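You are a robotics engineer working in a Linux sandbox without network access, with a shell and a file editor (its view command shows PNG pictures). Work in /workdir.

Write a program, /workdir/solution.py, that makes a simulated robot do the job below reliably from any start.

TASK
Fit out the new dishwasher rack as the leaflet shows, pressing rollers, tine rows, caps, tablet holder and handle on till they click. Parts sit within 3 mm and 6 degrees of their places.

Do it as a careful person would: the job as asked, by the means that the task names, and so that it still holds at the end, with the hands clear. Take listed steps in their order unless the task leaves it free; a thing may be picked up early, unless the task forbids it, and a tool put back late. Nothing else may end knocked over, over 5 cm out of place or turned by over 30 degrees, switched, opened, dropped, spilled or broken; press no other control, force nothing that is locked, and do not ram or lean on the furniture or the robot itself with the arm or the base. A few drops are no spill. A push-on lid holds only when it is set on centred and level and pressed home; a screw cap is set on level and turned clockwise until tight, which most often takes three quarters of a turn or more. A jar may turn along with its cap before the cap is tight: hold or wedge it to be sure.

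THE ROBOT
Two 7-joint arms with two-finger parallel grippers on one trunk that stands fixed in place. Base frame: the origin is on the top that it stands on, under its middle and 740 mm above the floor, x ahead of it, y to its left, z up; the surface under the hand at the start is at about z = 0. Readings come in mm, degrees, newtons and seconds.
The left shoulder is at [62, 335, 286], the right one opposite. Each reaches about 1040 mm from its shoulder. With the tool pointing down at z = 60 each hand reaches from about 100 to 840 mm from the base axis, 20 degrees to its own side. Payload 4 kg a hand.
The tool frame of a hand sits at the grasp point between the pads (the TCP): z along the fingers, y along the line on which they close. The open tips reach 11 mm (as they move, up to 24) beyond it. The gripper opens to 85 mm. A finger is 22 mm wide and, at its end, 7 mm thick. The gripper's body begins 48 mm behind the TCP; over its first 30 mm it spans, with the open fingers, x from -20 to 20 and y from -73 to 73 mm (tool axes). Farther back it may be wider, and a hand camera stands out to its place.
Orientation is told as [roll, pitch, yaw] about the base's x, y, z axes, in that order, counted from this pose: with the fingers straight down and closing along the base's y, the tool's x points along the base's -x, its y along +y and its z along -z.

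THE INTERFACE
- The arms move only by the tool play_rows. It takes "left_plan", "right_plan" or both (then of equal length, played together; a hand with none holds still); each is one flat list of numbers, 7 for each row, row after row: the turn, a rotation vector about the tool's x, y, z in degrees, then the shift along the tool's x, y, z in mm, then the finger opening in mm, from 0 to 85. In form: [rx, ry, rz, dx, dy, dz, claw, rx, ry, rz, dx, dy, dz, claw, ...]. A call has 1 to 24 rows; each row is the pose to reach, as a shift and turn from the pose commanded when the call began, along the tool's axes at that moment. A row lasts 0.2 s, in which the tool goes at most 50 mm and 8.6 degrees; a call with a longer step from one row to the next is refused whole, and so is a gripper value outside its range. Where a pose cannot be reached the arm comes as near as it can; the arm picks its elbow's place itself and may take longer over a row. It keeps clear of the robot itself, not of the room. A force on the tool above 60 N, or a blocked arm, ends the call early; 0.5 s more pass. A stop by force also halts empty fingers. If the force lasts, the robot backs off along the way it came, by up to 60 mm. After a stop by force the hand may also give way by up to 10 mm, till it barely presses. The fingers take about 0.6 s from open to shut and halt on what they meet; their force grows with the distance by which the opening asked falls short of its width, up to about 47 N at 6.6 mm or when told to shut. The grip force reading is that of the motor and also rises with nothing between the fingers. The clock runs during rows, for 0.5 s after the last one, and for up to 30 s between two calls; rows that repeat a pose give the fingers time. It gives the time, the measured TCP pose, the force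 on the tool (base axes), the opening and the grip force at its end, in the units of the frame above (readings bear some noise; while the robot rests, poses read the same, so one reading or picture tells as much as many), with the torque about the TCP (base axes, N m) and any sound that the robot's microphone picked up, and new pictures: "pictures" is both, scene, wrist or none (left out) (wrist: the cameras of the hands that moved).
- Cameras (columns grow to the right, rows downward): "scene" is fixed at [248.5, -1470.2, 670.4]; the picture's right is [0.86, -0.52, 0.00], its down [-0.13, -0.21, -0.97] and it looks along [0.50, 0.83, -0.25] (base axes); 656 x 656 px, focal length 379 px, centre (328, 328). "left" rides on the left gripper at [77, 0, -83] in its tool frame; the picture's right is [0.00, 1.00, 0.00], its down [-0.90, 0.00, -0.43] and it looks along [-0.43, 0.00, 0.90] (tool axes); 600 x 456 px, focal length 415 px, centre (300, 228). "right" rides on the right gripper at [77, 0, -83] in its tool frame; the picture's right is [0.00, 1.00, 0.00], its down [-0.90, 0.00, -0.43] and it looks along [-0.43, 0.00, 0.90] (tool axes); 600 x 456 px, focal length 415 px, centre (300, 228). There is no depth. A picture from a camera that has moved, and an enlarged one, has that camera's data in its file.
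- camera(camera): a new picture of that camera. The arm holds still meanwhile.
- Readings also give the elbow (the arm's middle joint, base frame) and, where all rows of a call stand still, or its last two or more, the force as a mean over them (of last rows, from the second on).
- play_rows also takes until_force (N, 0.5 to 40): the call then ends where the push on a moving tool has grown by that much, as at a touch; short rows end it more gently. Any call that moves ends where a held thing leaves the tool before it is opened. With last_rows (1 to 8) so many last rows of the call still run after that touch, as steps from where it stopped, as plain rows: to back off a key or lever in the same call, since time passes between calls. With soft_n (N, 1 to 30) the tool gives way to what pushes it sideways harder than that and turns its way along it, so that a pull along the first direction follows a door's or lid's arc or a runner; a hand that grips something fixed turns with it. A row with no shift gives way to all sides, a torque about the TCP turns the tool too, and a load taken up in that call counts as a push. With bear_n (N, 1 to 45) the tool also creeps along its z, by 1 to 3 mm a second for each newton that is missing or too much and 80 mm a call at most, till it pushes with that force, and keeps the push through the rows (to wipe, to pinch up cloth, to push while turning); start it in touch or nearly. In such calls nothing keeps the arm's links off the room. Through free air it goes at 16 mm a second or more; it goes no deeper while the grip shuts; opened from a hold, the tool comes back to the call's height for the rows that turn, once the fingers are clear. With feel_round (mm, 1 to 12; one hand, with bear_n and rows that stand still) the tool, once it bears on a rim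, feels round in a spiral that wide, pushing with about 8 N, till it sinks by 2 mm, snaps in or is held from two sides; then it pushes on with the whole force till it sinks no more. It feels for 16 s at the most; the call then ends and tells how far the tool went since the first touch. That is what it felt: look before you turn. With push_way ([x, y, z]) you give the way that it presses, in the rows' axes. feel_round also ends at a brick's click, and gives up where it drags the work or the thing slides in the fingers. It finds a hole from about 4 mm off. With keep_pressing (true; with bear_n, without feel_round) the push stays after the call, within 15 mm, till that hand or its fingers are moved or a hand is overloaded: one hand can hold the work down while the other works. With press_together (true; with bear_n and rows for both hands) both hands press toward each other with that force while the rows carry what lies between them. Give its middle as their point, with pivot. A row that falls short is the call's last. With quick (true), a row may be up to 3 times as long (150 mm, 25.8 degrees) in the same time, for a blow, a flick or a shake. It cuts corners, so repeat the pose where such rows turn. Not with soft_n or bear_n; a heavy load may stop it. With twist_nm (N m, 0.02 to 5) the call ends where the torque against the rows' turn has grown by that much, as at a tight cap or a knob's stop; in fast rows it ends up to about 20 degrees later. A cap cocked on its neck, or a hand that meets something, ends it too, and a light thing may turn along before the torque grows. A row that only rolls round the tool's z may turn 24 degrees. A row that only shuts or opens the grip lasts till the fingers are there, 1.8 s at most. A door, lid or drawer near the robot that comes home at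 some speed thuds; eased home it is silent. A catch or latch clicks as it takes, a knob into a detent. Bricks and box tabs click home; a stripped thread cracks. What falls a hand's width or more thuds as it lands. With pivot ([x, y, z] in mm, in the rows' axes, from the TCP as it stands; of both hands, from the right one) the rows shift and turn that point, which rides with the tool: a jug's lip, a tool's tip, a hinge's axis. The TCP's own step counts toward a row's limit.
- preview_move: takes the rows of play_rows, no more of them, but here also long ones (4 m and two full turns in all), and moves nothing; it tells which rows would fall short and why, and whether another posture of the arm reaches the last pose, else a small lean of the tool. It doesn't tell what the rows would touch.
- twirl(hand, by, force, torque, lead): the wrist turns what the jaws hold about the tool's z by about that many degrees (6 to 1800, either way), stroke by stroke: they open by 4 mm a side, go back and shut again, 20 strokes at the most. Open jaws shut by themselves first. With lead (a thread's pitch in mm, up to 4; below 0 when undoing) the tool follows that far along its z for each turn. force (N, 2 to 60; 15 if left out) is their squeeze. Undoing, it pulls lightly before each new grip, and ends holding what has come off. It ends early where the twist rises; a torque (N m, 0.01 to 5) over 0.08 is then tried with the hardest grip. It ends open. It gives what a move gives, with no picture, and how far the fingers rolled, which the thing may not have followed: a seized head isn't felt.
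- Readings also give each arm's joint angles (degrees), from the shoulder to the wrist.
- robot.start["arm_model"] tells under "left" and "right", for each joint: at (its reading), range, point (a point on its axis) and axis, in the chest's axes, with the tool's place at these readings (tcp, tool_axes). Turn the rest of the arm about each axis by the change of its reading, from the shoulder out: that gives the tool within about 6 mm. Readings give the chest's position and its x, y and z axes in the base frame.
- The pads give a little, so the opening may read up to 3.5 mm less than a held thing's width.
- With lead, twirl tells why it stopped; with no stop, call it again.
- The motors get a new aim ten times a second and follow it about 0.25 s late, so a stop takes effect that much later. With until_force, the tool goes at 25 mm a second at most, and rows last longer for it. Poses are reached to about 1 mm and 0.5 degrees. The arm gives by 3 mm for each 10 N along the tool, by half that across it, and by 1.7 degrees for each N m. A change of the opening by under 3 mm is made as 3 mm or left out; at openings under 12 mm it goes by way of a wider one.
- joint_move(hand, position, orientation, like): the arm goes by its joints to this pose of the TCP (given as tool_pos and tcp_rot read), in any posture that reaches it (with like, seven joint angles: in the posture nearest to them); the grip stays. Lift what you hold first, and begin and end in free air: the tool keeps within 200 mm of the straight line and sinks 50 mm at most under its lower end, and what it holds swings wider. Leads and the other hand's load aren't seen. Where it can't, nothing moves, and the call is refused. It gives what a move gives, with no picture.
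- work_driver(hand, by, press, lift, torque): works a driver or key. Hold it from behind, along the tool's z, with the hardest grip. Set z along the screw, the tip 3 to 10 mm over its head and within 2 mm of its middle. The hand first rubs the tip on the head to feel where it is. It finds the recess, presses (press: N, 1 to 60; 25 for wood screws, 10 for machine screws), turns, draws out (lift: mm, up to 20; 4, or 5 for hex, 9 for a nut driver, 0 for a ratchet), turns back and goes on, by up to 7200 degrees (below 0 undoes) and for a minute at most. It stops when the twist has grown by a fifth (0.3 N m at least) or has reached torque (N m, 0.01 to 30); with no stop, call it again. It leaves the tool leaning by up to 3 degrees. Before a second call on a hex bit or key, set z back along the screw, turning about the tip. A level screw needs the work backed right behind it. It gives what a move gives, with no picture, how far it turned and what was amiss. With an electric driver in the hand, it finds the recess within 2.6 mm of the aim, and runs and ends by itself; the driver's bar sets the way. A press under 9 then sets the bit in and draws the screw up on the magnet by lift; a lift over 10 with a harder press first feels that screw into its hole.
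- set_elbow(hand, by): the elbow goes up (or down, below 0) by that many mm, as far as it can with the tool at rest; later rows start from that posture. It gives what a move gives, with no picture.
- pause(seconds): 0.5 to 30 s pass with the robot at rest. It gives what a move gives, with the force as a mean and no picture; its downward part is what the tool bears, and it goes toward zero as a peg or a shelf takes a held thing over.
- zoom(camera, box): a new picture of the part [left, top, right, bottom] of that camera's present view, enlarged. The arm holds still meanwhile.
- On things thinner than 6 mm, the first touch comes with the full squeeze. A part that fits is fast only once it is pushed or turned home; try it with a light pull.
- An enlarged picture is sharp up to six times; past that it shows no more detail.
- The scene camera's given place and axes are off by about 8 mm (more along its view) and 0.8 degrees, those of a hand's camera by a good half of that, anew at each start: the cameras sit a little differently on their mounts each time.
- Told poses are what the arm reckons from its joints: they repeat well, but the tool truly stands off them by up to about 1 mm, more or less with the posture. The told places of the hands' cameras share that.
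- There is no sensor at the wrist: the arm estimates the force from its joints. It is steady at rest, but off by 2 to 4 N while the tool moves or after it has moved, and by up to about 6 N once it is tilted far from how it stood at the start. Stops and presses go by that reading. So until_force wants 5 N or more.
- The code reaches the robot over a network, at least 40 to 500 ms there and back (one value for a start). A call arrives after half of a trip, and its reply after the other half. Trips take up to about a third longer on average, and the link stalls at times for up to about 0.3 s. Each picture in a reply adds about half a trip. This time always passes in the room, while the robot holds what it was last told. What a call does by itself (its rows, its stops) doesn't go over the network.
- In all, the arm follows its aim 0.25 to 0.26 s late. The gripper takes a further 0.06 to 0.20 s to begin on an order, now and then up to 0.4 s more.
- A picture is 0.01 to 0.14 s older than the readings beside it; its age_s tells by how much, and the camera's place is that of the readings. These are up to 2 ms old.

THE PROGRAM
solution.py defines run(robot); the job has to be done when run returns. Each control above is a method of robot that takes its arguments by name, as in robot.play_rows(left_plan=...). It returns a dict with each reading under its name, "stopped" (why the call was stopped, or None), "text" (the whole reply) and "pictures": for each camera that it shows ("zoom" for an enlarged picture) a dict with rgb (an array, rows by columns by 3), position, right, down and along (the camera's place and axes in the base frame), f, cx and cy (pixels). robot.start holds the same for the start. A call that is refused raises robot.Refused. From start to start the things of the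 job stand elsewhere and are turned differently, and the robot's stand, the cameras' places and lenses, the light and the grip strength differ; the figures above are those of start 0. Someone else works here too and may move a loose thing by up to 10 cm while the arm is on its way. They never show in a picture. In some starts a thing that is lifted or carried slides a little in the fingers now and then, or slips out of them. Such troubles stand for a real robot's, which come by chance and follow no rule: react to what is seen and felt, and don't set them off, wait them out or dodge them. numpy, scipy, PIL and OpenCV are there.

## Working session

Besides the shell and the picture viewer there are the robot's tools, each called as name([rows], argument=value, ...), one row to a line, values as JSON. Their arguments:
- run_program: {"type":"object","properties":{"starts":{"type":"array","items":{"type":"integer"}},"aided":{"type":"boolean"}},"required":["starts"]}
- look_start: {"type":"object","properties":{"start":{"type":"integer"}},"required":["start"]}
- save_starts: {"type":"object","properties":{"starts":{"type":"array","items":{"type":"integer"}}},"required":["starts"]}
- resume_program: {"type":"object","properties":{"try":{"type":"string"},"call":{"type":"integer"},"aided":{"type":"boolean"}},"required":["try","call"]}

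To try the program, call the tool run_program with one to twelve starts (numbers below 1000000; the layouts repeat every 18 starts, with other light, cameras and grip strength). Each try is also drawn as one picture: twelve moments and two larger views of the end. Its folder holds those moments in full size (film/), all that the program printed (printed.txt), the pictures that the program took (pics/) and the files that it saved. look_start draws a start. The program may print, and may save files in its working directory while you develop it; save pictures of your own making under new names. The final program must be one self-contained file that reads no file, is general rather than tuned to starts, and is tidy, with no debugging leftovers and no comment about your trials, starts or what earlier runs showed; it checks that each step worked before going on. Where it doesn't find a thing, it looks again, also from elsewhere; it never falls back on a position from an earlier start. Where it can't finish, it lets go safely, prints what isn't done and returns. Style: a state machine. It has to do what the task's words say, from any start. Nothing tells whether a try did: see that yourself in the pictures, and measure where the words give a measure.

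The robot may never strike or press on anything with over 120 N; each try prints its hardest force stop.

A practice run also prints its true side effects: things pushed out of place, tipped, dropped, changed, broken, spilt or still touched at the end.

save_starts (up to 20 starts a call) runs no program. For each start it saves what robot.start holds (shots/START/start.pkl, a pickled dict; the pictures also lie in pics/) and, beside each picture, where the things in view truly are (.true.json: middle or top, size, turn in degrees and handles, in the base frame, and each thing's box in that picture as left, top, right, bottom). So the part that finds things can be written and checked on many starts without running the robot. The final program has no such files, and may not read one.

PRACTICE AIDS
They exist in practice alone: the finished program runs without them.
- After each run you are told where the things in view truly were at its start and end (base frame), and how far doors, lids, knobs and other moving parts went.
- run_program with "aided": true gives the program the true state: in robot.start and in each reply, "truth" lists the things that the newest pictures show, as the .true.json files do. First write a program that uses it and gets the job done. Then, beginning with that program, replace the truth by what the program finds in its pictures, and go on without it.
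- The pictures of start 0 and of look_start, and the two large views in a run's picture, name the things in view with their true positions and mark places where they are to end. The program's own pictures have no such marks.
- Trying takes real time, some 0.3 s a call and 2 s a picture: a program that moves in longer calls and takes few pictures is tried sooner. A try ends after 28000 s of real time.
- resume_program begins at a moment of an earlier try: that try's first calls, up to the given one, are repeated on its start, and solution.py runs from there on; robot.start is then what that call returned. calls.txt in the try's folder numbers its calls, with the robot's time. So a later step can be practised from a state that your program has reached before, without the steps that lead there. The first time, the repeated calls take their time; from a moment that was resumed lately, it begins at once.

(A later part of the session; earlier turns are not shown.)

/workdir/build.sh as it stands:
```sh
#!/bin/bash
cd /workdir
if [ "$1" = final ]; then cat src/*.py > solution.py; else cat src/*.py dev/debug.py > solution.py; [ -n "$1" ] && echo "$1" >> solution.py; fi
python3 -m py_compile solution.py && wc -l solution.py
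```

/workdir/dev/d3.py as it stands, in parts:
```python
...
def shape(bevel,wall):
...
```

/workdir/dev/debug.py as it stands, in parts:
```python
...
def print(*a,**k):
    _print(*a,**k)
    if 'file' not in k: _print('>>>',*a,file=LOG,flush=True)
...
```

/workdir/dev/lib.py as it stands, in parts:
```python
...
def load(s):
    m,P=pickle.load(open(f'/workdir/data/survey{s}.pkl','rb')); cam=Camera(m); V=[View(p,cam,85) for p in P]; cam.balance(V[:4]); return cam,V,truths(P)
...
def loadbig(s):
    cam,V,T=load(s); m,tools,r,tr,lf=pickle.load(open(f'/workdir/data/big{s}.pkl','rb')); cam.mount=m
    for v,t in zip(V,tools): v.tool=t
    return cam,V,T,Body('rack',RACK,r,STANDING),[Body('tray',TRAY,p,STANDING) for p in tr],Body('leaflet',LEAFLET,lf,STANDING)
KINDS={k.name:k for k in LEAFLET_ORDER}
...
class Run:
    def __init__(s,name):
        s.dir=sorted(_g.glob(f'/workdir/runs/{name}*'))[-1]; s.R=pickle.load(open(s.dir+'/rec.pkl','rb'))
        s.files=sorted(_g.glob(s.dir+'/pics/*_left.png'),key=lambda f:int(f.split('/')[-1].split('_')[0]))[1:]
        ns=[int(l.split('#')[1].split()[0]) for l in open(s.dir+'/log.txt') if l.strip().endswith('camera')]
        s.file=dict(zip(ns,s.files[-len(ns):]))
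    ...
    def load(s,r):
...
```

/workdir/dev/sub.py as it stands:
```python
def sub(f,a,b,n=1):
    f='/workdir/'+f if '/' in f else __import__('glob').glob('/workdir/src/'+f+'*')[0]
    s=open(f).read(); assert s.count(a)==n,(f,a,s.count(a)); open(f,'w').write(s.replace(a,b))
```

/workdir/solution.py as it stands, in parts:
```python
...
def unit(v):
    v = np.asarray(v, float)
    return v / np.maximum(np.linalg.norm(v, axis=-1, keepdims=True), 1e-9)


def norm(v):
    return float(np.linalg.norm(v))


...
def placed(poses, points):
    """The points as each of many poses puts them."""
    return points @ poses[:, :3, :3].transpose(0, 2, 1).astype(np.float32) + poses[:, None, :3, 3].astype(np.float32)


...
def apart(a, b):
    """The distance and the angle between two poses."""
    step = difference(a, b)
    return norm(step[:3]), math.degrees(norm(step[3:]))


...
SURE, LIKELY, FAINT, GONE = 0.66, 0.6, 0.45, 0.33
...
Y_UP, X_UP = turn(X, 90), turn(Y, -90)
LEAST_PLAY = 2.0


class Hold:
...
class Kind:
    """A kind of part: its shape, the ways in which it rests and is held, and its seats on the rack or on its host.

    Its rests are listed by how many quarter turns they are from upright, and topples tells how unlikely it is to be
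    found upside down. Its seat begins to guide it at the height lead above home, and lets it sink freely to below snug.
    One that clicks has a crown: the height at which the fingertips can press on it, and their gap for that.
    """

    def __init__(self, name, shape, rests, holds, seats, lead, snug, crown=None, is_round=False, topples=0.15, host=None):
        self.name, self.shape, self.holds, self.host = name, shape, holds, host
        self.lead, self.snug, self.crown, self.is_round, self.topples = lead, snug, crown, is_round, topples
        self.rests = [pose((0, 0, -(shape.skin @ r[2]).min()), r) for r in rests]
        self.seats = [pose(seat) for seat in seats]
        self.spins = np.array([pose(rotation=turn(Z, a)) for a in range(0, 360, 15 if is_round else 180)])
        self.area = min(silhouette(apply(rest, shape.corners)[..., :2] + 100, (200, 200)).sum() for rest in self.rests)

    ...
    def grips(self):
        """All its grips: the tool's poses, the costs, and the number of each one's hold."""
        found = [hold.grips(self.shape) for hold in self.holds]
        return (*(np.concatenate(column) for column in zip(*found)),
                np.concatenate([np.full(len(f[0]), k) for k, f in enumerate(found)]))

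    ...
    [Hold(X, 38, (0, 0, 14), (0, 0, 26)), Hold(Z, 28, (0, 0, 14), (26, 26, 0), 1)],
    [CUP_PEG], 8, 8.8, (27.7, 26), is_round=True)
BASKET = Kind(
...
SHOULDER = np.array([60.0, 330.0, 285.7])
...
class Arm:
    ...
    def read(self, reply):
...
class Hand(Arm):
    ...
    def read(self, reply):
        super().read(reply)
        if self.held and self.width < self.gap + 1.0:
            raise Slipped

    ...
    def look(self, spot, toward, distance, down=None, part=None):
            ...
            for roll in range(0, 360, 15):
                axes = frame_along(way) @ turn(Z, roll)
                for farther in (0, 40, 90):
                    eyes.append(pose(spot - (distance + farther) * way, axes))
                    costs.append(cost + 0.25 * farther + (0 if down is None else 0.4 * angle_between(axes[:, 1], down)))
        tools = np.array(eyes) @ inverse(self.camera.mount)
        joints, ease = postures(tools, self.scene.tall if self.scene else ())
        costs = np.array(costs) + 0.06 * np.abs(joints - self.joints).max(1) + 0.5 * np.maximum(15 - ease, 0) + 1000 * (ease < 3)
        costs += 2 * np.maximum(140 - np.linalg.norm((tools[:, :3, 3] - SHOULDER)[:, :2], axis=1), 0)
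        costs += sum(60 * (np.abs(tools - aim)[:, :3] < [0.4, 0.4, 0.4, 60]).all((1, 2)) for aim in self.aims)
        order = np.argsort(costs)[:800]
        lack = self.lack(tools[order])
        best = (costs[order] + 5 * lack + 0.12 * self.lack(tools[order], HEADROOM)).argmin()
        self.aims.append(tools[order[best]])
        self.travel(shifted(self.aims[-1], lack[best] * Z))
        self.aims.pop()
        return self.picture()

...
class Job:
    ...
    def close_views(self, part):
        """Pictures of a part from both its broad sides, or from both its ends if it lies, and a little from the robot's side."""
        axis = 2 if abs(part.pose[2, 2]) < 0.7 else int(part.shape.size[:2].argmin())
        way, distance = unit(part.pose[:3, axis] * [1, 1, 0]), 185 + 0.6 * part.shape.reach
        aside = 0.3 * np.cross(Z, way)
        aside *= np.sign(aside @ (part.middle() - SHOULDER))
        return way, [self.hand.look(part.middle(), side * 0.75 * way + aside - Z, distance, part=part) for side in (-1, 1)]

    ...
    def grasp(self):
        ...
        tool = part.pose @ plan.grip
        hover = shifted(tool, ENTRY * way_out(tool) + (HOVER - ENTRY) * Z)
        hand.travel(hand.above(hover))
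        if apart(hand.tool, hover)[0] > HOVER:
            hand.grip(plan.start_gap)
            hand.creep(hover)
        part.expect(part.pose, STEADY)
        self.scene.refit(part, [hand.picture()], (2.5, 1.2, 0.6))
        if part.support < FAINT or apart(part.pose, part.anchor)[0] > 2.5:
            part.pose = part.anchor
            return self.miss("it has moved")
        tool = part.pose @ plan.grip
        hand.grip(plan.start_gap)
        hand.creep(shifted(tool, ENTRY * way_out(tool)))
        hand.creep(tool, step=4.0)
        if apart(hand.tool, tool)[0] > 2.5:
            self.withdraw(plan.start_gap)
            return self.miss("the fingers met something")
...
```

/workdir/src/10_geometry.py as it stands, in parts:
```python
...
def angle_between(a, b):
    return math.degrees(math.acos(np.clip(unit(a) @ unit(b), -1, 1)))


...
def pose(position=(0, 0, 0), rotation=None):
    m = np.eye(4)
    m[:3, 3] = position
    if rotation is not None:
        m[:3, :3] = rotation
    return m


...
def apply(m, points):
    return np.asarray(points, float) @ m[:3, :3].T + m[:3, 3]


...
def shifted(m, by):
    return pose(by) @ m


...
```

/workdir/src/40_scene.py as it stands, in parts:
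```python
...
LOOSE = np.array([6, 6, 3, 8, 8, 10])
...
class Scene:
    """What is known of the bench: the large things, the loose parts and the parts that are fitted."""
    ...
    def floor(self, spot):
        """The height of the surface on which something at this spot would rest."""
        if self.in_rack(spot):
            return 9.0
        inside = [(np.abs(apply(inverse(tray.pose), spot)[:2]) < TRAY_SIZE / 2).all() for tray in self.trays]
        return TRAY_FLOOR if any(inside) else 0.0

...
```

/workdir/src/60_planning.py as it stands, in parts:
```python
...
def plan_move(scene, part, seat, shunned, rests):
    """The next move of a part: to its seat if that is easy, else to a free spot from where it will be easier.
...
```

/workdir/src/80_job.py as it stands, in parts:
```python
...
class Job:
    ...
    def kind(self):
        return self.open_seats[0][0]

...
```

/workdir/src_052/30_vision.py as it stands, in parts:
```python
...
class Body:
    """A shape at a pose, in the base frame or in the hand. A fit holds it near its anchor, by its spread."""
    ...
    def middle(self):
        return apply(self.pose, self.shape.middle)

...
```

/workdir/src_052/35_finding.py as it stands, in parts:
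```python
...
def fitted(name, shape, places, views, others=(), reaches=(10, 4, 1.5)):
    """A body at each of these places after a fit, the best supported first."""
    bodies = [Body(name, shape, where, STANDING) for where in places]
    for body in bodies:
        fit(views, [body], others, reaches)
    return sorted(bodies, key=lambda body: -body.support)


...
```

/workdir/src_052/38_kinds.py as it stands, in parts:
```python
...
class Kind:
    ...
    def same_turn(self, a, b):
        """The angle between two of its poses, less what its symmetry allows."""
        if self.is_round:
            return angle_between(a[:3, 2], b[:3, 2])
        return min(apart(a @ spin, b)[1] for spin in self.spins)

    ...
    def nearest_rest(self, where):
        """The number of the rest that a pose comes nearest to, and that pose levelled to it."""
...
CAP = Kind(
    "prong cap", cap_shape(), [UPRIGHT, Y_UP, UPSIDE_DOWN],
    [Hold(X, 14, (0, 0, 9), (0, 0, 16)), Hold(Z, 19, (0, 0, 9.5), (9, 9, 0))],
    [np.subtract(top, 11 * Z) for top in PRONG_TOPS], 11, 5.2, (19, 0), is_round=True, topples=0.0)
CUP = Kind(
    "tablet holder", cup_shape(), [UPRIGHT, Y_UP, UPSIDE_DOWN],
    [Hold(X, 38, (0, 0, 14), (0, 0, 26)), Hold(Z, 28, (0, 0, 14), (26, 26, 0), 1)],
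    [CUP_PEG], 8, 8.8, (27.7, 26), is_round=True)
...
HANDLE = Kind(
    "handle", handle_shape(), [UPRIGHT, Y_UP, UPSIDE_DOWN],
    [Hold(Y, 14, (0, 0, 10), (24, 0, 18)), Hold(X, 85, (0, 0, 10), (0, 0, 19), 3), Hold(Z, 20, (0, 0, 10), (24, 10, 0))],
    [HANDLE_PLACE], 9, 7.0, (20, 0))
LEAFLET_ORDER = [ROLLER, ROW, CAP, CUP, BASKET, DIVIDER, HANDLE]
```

```bash
cd /workdir && cat src/50_arm.py && sed -n 1,60p src/10_geometry.py && grep -n "SURE\|FAINT *=\|GONE *," src/*.py | head -20
```

```text
# ---------------------------------------------------------------- the arm

SHOULDER = np.array([60.0, 330.0, 285.7])
UPPER_ARM, FOREARM, HAND, REACH = 420.8, 314.4, 309.5, 726.0
LINK_RADIUS, BULGE = 49.0, 28.0
POINTING_DOWN = np.diag([-1.0, 1.0, -1.0])
FLANGE = np.diag([-1.0, -1.0, 1.0])
PARKED = pose((380, -620, 300), turn(Z, -90) @ POINTING_DOWN)
PARKED_JOINTS = np.array([(60, -330, 0), (60, -330, 286), (200, -375, 680), (380, -620, 610)])
PARKED_ARM = np.linspace(PARKED_JOINTS[:-1], PARKED_JOINTS[1:], 9).reshape(-1, 3)
CLICK, TOUCH = "snap", 7.0


def tool_at(joints):
    """The left tool's pose at these joint angles."""
    upper = turn(Z, -joints[0]) @ turn(Y, joints[1])
    fore = upper @ turn(Z, joints[2]) @ turn(Y, joints[3])
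    hand = fore @ turn(Z, joints[4]) @ turn(Y, joints[5]) @ turn(Z, joints[6])
    return pose(SHOULDER + UPPER_ARM * upper[:, 2] + FOREARM * fore[:, 2] + HAND * hand[:, 2], hand @ FLANGE)


def wrist_at(tools):
    """Where the wrist is at the tool's poses, from the shoulder."""
    return tools[..., :3, 3] - HAND * tools[..., :3, 2] - SHOULDER


def within_reach(tool):
    """The pose, drawn level toward the shoulder as far as the arm needs that."""
    wrist = wrist_at(tool)
    most = math.sqrt(max(REACH ** 2 - wrist[2] ** 2, 0))
    return shifted(tool, wrist * [1, 1, 0] * min(most / max(norm(wrist[:2]), 1) - 1, 0))


def postures(tools, bodies=()):
    """For each of the tool's poses: the joint angles with the elbow up, and the arm's ease.

    That is how far the joints are from any limit, and the links from the wall, the other arm and a leaflet among the bodies.
    """
    wrist = wrist_at(tools)
    span, azimuth = np.linalg.norm(wrist, axis=1), np.arctan2(wrist[:, 1], wrist[:, 0])
    elbow = np.arccos(np.clip((span ** 2 - UPPER_ARM ** 2 - FOREARM ** 2) / (2 * UPPER_ARM * FOREARM), -1, 1))
    lean = (np.arctan2(np.hypot(wrist[:, 0], wrist[:, 1]), wrist[:, 2])
            - np.arctan2(FOREARM * np.sin(elbow), UPPER_ARM + FOREARM * np.cos(elbow)))
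    fore = Rotation.from_euler("ZY", np.column_stack([azimuth, lean + elbow])).as_matrix()
    hand = fore.transpose(0, 2, 1) @ tools[:, :3, :3] @ FLANGE
    sign = np.where(hand[:, 0, 2] < -0.1 * np.abs(hand[:, 1, 2]), -1, 1)
    joints = np.degrees(np.column_stack([
        -azimuth, lean, 0 * lean, elbow, np.arctan2(sign * hand[:, 1, 2], sign * hand[:, 0, 2]),
        sign * np.arccos(np.clip(hand[:, 2, 2], -1, 1)), np.arctan2(sign * hand[:, 2, 1], -sign * hand[:, 2, 0])]))
    ease = [REACH + 3 - span, (span - 262) / 2, 111 - np.abs(joints[:, 5]), 162 - np.abs(joints[:, 6]), 100 - np.abs(joints[:, 0])]
    middle = wrist - FOREARM * fore[:, :, 2]
    axis = [share * middle for share in np.geomspace(0.15, 1, 10)]
    axis += [point + BULGE * fore[:, :, 1] for point in axis]
    axis += [middle + share * (wrist - middle) + side * BULGE * fore[:, :, 1] for share in np.linspace(0, 1, 6) for side in (-1, 1)]
    ease += [BACK_WALL - LINK_RADIUS - (SHOULDER + point) @ ACROSS for point in axis[-12:]]
    ease += [cdist(tools[:, :3, 3] - back * tools[:, :3, 2], PARKED_ARM).min(1) - 2.4 * LINK_RADIUS for back in (HAND / 2, HAND)]
    for leaflet in (body for body in bodies if body.shape is LEAFLET):
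        ease += [leaflet.distance(SHOULDER + point) - LINK_RADIUS for point in axis]
    return joints, np.min(ease, axis=0)


def steps_between(start, end, step):
    distance, angle = apart(end, start)
    n = max(1, math.ceil(max(distance / step, angle / min(8.0, step / 3))))
    return [nudged(start, difference(end, start) * (k + 1) / n) for k in range(n)]


class Arm:
    """An arm's readings and moves. Each move is reckoned from where the tool is measured to be."""

    def __init__(self, robot, side):
        self.robot, self.side, self.gap, self.heard = robot, side, OPEN, ""
        self.read(robot.start)
        self.idle = self.force

    def read(self, reply):
        angles = Rotation.from_euler("xyz", reply[self.side + "_tcp_rot"], degrees=True)
        self.tool = pose(reply[self.side + "_tool_pos"], angles.as_matrix() @ POINTING_DOWN)
        self.force = np.array(reply[self.side + "_wrist_force"], float)
        self.joints = np.array(reply[self.side + "_joint angles"], float)
        self.width, self.squeeze = reply[self.side + "_finger_gap"], reply[self.side + "_grip_force"]
        self.stopped = reply.get("stopped")
        self.heard += str(reply.get("heard") or "")

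    def play(self, poses, **options):
        back, rows = inverse(self.tool), []
        for step in (back @ p for p in poses):
            rows += [*np.degrees(turn_vector(step[:3, :3])), *step[:3, 3], self.gap]
        self.read(self.robot.play_rows(**{self.side + "_plan": [float(v) for v in rows]}, **options))

    def move(self, *targets, step=45.0, **options):
        """Goes through the targets in straight lines, and tells whether it came to the last."""
        while True:
            rows = [(k, p) for k, target in enumerate(targets)
                    for p in steps_between(targets[k - 1] if k else self.tool, target, step)]
            rows.append(rows[-1])
            self.play([p for _, p in rows[:24]], **options)
            distance, angle = apart(self.tool, rows[:24][-1][1])
            if self.stopped or distance > 8 or angle > 3:
                return False
            if len(rows) <= 25:
                return True
            targets = targets[rows[24][0]:]

    def swing(self, target, joints):
        """Goes to a pose by a joint move, in the posture nearest to these angles, and tells whether it came there."""
        angles = Rotation.from_matrix(target[:3, :3] @ POINTING_DOWN).as_euler("xyz", degrees=True)
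        try:
            self.read(self.robot.joint_move(
                hand=self.side, position=target[:3, 3].tolist(), orientation=angles.tolist(), like=joints.tolist()))
        except self.robot.Refused:
            return self.move(target)
        return not self.stopped

    def settle(self, target):
        """Takes out what a move has left of the way to the target; so short a move tends to overshoot."""
        for _ in range(2):
            if max(apart(self.tool, target)) > 0.4:
                self.move(nudged(self.tool, 0.55 * difference(target, self.tool)), step=10.0)

    def shift(self, by, **options):
        return self.move(shifted(self.tool, by), **options)

    def grip(self, gap):
        self.gap = float(np.clip(gap, 0, OPEN))
        self.play([self.tool])

    def feel(self):
        """Bears down lightly and feels round till what the hand holds sinks in."""
        self.play([self.tool] * 2, bear_n=12.0, feel_round=4.0, push_way=(-self.tool[2, :3]).tolist())

    def touch(self, depth, step=1.5):
        """Goes straight down by this much at most, till the hand or its load touches."""
        self.idle = self.force
        self.shift(-depth * Z, step=step, until_force=TOUCH)

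    def press(self, most, lowest):
        """After a touch, presses harder step by step and yields sideways, till a click or a limit; then lets up."""
        give = 0.15 * (Z + self.tool[2, 2] * self.tool[:3, 2])
        for _ in range(14):
            load = self.force - self.idle
            if CLICK not in self.heard and load[2] < most and self.tool[2, 3] > lowest:
                self.shift(0.1 * load * [1, 1, 0] - np.clip(most + 1 - load[2], 3, 9) * give)
        for _ in range(2):
            load = self.force - self.idle
            if load[2] > 6:
                self.shift(0.1 * load * [1, 1, 0] + 1.2 * (load[2] - 2) * give)
"""Fits out a dishwasher rack with the left arm, as a state machine.

The hand camera finds the rack and the parts by matching their outlines to models of them. A grasp
planner turns each part upright, sets it on its pegs and presses it home, in the leaflet's order.
Lengths are in mm, angles in degrees, forces in N; a pose is a 4 x 4 matrix.
"""
import copy
import functools
import itertools
import math

import cv2
import numpy as np
from scipy.ndimage import maximum_filter1d
from scipy.spatial.distance import cdist
from scipy.spatial.transform import Rotation

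X, Y, Z = np.eye(3)


# ---------------------------------------------------------------- geometry

def unit(v):
    v = np.asarray(v, float)
    return v / np.maximum(np.linalg.norm(v, axis=-1, keepdims=True), 1e-9)


def norm(v):
    return float(np.linalg.norm(v))


def turn(axis, degrees=None):
    """The rotation about an axis; without an angle, the axis is a rotation vector in radians."""
    v = np.asarray(axis, float) if degrees is None else unit(axis) * math.radians(degrees)
    return cv2.Rodrigues(v)[0]


def turn_vector(rotation):
    return Rotation.from_matrix(rotation).as_rotvec()


def angle_between(a, b):
    return math.degrees(math.acos(np.clip(unit(a) @ unit(b), -1, 1)))


def turn_onto(a, b):
    """The shortest rotation that takes direction a to direction b."""
    axis = np.cross(a, b)
    if norm(axis) < 1e-6:
        axis = frame_along(a)[:, 0]
    return turn(axis, angle_between(a, b))


def frame_along(axis):
    z = unit(axis)
    x = unit(np.cross(Y if abs(z[1]) < 0.9 else Z, z))
    return np.column_stack([x, np.cross(z, x), z])


def pose(position=(0, 0, 0), rotation=None):
src/35_finding.py:7:SURE, LIKELY, FAINT, GONE = 0.66, 0.6, 0.45, 0.33
src/35_finding.py:66:    return rack.support > SURE and all(probe.support > SURE or probe.seen < 4 * PLENTY for probe in probes)
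src/40_scene.py:132:                if best and best.support > SURE and self.showing(best, views) and not self.overlaps(best):
src/40_scene.py:189:                part.is_sure = part.support > (FAINT if part.is_sure else SURE)
src/40_scene.py:215:        if best.support < SURE and best.seen > PLENTY:
```

```bash
cd /workdir && cp -r src dev/src_057 && python3 - <<'E'
exec(open('dev/sub.py').read())
sub('70',"""        costs += 2 * np.maximum(140 - np.linalg.norm((tools[:, :3, 3] - SHOULDER)[:, :2], axis=1), 0)
""","""        costs += 2 * np.maximum(140 - np.linalg.norm((tools[:, :3, 3] - SHOULDER)[:, :2], axis=1), 0) + 15 * (joints[:, 5] < 0)
""")
sub('80',"""        if part.support < FAINT or apart(part.pose, part.anchor)[0] > 2.5:
""","""        if part.support < FAINT or apart(part.pose, part.anchor)[0] > (6 if part.support > SURE else 2.5):
""")
sub('80',"""        aside = 0.3 * np.cross(Z, way)
""","""        aside = (0.3, 0.55, 0.05)[part.setbacks % 3] * np.cross(Z, way)
""")
sub('38',"""LEAST_PLAY = 2.0
""","""LEAST_PLAY = 2.0
EYE = np.array([[77.0, 0.0, -83.0]])
""")
sub('38',"""    One that clicks has a crown: the height at which the fingertips can press on it, and their gap for that.
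""","""    One that clicks has a crown: the height at which the fingertips can press on it, and their gap for that. A grip in
    which the camera looks along its axis, and so can hardly see it tilt, costs end_on more.
""")
sub('38',"""topples=0.15, host=None):
        self.name, self.shape, self.holds, self.host = name, shape, holds, host
""","""topples=0.15, host=None, end_on=0.0):
        self.name, self.shape, self.holds, self.host, self.end_on = name, shape, holds, host, end_on
""")
sub('38',"""        return (*(np.concatenate(column) for column in zip(*found)),
""","""        tools, costs = (np.concatenate(column) for column in zip(*found))
        sights = unit(placed(tools, EYE)[:, 0] - self.shape.middle)
        return (tools, costs + np.interp(np.abs(sights[:, 2]), (0.88, 0.97), (0, self.end_on)),
""")
sub('38',"""(27.7, 26), is_round=True)""","""(27.7, 26), is_round=True, end_on=3.0)""")
E
./build.sh final; grep -n "def placed" -A6 src/10*; grep -n "setbacks" src/[1-7]*; grep -l "plan_move" dev/*.py; awk 'length>132' solution.py | head
```

```text
2332 solution.py
76:def placed(poses, points):
77-    """The points as each of many poses puts them."""
78-    return points @ poses[:, :3, :3].transpose(0, 2, 1).astype(np.float32) + poses[:, None, :3, 3].astype(np.float32)
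79-
80-
81-def shifted(m, by):
82-    return pose(by) @ m
src/30_vision.py:185:        self.is_sure, self.is_turned, self.setbacks, self.seat = False, False, 0, None
dev/final_053.py
dev/final_057.py
dev/p1.py
dev/p3.py
dev/solution_036.py
        return (share * self.offset).sum(1) / (total + 1e-9), total / (total + 0.15) / np.maximum(width, 0.2 * self.scale) ** 2, total
            outer, inner = (np.concatenate([np.zeros(3)] + [measure(line, rows @ step) for line, rows in lines if line.body is body])
    def __init__(self, name, shape, rests, holds, seats, lead, snug, crown=None, is_round=False, topples=0.15, host=None, end_on=0.0):
                count, labels, boxes, _ = cv2.connectedComponentsWithStats(cv2.morphologyEx(solid, cv2.MORPH_CLOSE, np.ones((3, 3))))
```

```bash
cd /workdir && python3 - <<'E'
exec(open('dev/sub.py').read())
sub('38',"""    def __init__(self, name, shape, rests, holds, seats, lead, snug, crown=None, is_round=False, topples=0.15, host=None, end_on=0.0):
""","""    def __init__(self, name, shape, rests, holds, seats, lead, snug, crown=None,
                 is_round=False, topples=0.15, host=None, end_on=0.0):
""")
E
./build.sh final; cat dev/p3.py; cat dev/lib.py | head -60
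```

```text
2333 solution.py
exec(open('/workdir/dev/lib.py').read())
KINDS={k.name:k for k in LEAFLET_ORDER}
def desc(kind,p):
    if not p: return 'NONE'
    a,b=p.start@p.grip,p.end@p.grip
    f=lambda t:'%d%s/%d'%(angle_between(t[:3,2],-Z),'u' if t[2,0]>0 else 'd',abs(np.degrees(np.arcsin(t[2,1]))))
    return '%s%.1f h%d %s>%s g%d,%d'%('S' if p.is_seating else 'r%d:'%kind.nearest_rest(p.end)[0],p.cost,kind.holds.index(p.hold),f(a),f(b),p.start_gap,p.end_gap)
for s in map(int,sys.argv[1:]):
    cam,V,T,rack,trays,leaf=loadbig(s); S=Scene(rack,trays,leaf)
    for n,p in pickle.load(open(f'/workdir/data/parts{s}.pkl','rb')):
        k=KINDS[n]; b=Body(k,k.shape,p,LOOSE)
        r,lev=k.nearest_rest(p)
        if k is CUP: lev=pose(b.middle()-k.shape.middle)
        if apart(lev,p)[1]<9 or k in (CAP,CUP,HANDLE) or k.same_turn(lev,p)<9:
            b.pose=shifted(lev,Z*(S.floor(b.middle())-apply(lev,k.shape.skin)[:,2].min()))
        S.loose.append(b)
    print('start',s)
    for k in LEAFLET_ORDER:
        if k is not HANDLE:
            for b,seat in zip([b for b in S.loose if b.kind is k],k.seats): b.pose=rack.pose@(pose(POCKET) if k.host else np.eye(4))@seat; S.loose.remove(b); S.fitted.append(b)
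            continue
        out=[]; t0=time.time()
        for seat in k.seats:
            P=sorted([b for b in S.loose if b.kind is k],key=lambda b:(k.nearest_rest(b.pose)[0],norm(b.middle()-SHOULDER)))
            if not P: continue
            part=P[0]; txt=''
            for i in range(4):
                seat0=seat; seat=pose(POCKET)@seat if k.host and i==0 else seat; p=plan_move(S,part,rack.pose@seat); txt+=desc(k,p)+' '
                if not p or p.is_seating: break
                part.pose=p.end
            part.pose=rack.pose@seat; S.loose.remove(part); S.fitted.append(part); out.append(txt)
        print('  ',k.name[-7:],'%.0fs'%(time.time()-t0),'| '.join(out))
import glob as _g
for f in sorted(_g.glob('/workdir/src/*.py'))+['/workdir/dev/util.py']: exec(compile(open(f).read(),f,'exec'))
def truths(P):
    T={}
    for p in P:
        for t in p['truth'] or []:
            if not any(n==t['name'] and norm(np.subtract(c,t['centre']))<6 for n,c in T): T[t['name'],tuple(t['centre'])]=t
    return list(T.values())
def load(s):
    m,P=pickle.load(open(f'/workdir/data/survey{s}.pkl','rb')); cam=Camera(m); V=[View(p,cam,85) for p in P]; cam.balance(V[:4]); return cam,V,truths(P)
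DEG=np.array([1,1,1,57.3,57.3,57.3])
def loadbig(s):
    cam,V,T=load(s); m,tools,r,tr,lf=pickle.load(open(f'/workdir/data/big{s}.pkl','rb')); cam.mount=m
    for v,t in zip(V,tools): v.tool=t
    return cam,V,T,Body('rack',RACK,r,STANDING),[Body('tray',TRAY,p,STANDING) for p in tr],Body('leaflet',LEAFLET,lf,STANDING)
KINDS={k.name:k for k in LEAFLET_ORDER}
BIG={'rack':RACK,'tray':TRAY,'robot':ROBOT_FEET,'leaflet':LEAFLET}
def body(l):
    if l is None: return None
    n,p,h=l; k=KINDS.get(n); return Body(k or n,k.shape if k else BIG[n],p,LOOSE,h)
class Run:
    def __init__(s,name):
        s.dir=sorted(_g.glob(f'/workdir/runs/{name}*'))[-1]; s.R=pickle.load(open(s.dir+'/rec.pkl','rb'))
        s.files=sorted(_g.glob(s.dir+'/pics/*_left.png'),key=lambda f:int(f.split('/')[-1].split('_')[0]))[1:]
        ns=[int(l.split('#')[1].split()[0]) for l in open(s.dir+'/log.txt') if l.strip().endswith('camera')]
        s.file=dict(zip(ns,s.files[-len(ns):]))
    def rec(s,n): return [r for r in s.R if any(v[0]==n for v in r['views'])][0]
    def load(s,r):
        if isinstance(r,int): r=s.rec(r)
        c=Camera(r['cam'][0]); c.mount,c.lens,c.cast=r['cam'][1:]
        V=[]
        for n,gap,tool in r['views']:
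            f=s.file[n]; j=json.load(open(f[:-3]+'json')); j['rgb']=cv2.imread(f)[...,::-1]
            v=View(j,c,gap); v.tool=tool; v.n=n; v.gap=gap; V.append(v)
        big=[body(b) for b in r['big']]; S=Scene(big[0],[b for b in big if b.kind=='tray'],big[-1]); S.loose=[body(b) for b in r['loose']]; S.fitted=[body(b) for b in r['fitted']]
        for b in S.fitted: b.seat=inverse(S.rack.pose)@b.pose
        part=body(r['part'])
        for b in S.loose+S.fitted:
            if part and b.kind is part.kind and np.allclose(b.pose,part.pose): part=b
        return V,S,part,body(r['held'])
```

```bash
cd /workdir && ls data | head -70 | tr '\n' ' '; cat > dev/p4.py <<'E'
exec(open('/workdir/dev/lib.py').read())
def desc(kind,p):
    if not p: return 'NONE'
    a,b=p.start@p.grip,p.end@p.grip
    f=lambda t:'%d%s/%d'%(angle_between(t[:3,2],-Z),'u' if t[2,0]>0 else 'd',abs(np.degrees(np.arcsin(t[2,1]))))
    sight=abs(unit(apply(p.grip,EYE[0])-kind.shape.middle)[2])
    return '%s%.1f h%d %s>%s g%d,%d sight%.2f'%('S' if p.is_seating else 'r%d:'%kind.nearest_rest(p.end)[0],p.cost,kind.holds.index(p.hold),f(a),f(b),p.start_gap,p.end_gap,sight)
G={}
for e in (0.0,3.0):
    CUP.end_on=e; CUP.__dict__.pop('grips',None); G[e]=CUP.grips
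for s in map(int,sys.argv[1:]):
  for e in G:
    CUP.__dict__['grips']=G[e]
    cam,V,T,rack,trays,leaf=loadbig(s); S=Scene(rack,trays,leaf)
    for n,p in pickle.load(open(f'/workdir/data/parts{s}.pkl','rb')):
        k=KINDS[n]; b=Body(k,k.shape,p,LOOSE)
        r,lev=k.nearest_rest(p)
        if k is CUP: lev=pose(b.middle()-k.shape.middle)
        if apart(lev,p)[1]<9 or k in (CAP,CUP,HANDLE) or k.same_turn(lev,p)<9:
            b.pose=shifted(lev,Z*(S.floor(b.middle())-apply(lev,k.shape.skin)[:,2].min()))
        S.loose.append(b)
    for k in LEAFLET_ORDER[:4]:
        if k is not CUP:
            for b,seat in zip([b for b in S.loose if b.kind is k],k.seats): b.pose=rack.pose@seat; S.loose.remove(b); S.fitted.append(b)
            continue
        P=[b for b in S.loose if b.kind is k]
        if not P: continue
        part=P[0]; txt=''
        for i in range(4):
            p=plan_move(S,part,rack.pose@k.seats[0],[],i); txt+=desc(k,p)+' | '
            if not p or p.is_seating: break
            part.pose=p.end
        print(s,e,txt,flush=True)
E
(timeout 500 python3 dev/p4.py 0 1 2 3 4 5 6 7 8 > /tmp/a.txt 2>&1 &  timeout 500 python3 dev/p4.py 9 10 11 12 13 14 15 16 17 > /tmp/b.txt 2>&1; wait); cat /tmp/a.txt /tmp/b.txt
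```

```text
big0.pkl big1.pkl big10.pkl big11.pkl big12.pkl big13.pkl big14.pkl big15.pkl big16.pkl big17.pkl big2.pkl big3.pkl big4.pkl big5.pkl big6.pkl big7.pkl big8.pkl big9.pkl parts0.pkl parts1.pkl parts10.pkl parts11.pkl parts12.pkl parts13.pkl parts14.pkl parts15.pkl parts16.pkl parts17.pkl parts2.pkl parts3.pkl parts4.pkl parts5.pkl parts6.pkl parts7.pkl parts8.pkl parts9.pkl survey0.pkl survey1.pkl survey10.pkl survey11.pkl survey12.pkl survey13.pkl survey14.pkl survey15.pkl survey16.pkl survey17.pkl survey2.pkl survey3.pkl survey4.pkl survey5.pkl survey6.pkl survey7.pkl survey8.pkl survey9.pkl 0 0.0 S0.6 h0 14u/0>14u/0 g46,46 sight0.93 | 
0 3.0 S1.7 h0 22d/0>22d/0 g46,46 sight0.50 | 
1 0.0 S0.6 h0 14u/0>14u/0 g46,46 sight0.93 | 
1 3.0 S1.9 h0 7u/0>7u/0 g46,46 sight0.87 | 
2 0.0 S0.6 h0 14u/0>14u/0 g46,46 sight0.93 | 
2 3.0 S2.4 h0 22d/0>22d/0 g46,44 sight0.51 | 
3 0.0 S1.8 h0 14u/0>15u/0 g46,44 sight0.93 | 
3 3.0 S2.8 h0 22d/0>22d/0 g46,44 sight0.52 | 
4 0.0 S6.7 h0 45u/0>45u/0 g46,44 sight0.99 | 
4 3.0 r0:7.3 h0 45d/0>45d/0 g46,46 sight0.13 | S0.6 h0 7u/0>7u/0 g46,44 sight0.87 | 
5 0.0 S0.6 h0 14u/0>15u/0 g46,44 sight0.93 | 
5 3.0 S0.8 h0 14d/0>15d/0 g46,46 sight0.61 | 
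6 0.0 S0.6 h0 14u/0>14u/0 g46,44 sight0.93 | 
6 3.0 S0.7 h0 14d/0>14d/0 g46,46 sight0.61 | 
7 0.0 S1.2 h0 14u/0>14u/0 g46,46 sight0.94 | 
7 3.0 S1.5 h0 7u/0>7u/0 g48,44 sight0.88 | 
8 0.0 S1.0 h0 22u/0>22u/0 g46,44 sight0.97 | 
8 3.0 S1.7 h0 22d/0>22d/0 g46,46 sight0.51 | 
9 0.0 S2.9 h0 37u/0>37u/0 g46,44 sight1.00 | 
9 3.0 S5.9 h0 37u/0>37u/0 g46,44 sight1.00 | 
10 0.0 S1.5 h0 22u/0>22u/0 g46,46 sight0.97 | 
10 3.0 S2.3 h0 22d/0>22d/0 g46,44 sight0.51 | 
11 0.0 S0.8 h0 14u/0>15u/0 g46,46 sight0.93 | 
11 3.0 S1.1 h0 14d/0>15d/0 g46,44 sight0.63 | 
12 0.0 S0.6 h0 14u/0>15u/0 g46,44 sight0.94 | 
12 3.0 S1.0 h0 22d/0>22d/0 g46,46 sight0.51 | 
13 0.0 S2.3 h0 29u/0>29u/0 g46,44 sight0.99 | 
13 3.0 S5.3 h0 30d/0>29d/0 g46,44 sight0.42 | 
14 0.0 S1.7 h0 29u/0>30u/0 g46,46 sight1.00 | 
14 3.0 S4.7 h0 29u/0>30u/0 g46,46 sight1.00 | 
15 0.0 S3.4 h0 37u/0>37u/0 g46,44 sight1.00 | 
15 3.0 S6.4 h0 37u/0>37u/0 g46,44 sight1.00 | 
16 0.0 r0:7.1 h0 45d/0>45d/0 g46,46 sight0.13 | S0.6 h0 7d/0>7d/0 g46,44 sight0.70 | 
16 3.0 r0:7.1 h0 45d/0>45d/0 g46,46 sight0.13 | S0.6 h0 7d/0>7d/0 g46,44 sight0.70 | 
17 0.0 S2.0 h0 22u/0>22u/0 g46,46 sight0.97 | 
17 3.0 S2.1 h0 22d/0>22d/0 g46,46 sight0.50 | 
```

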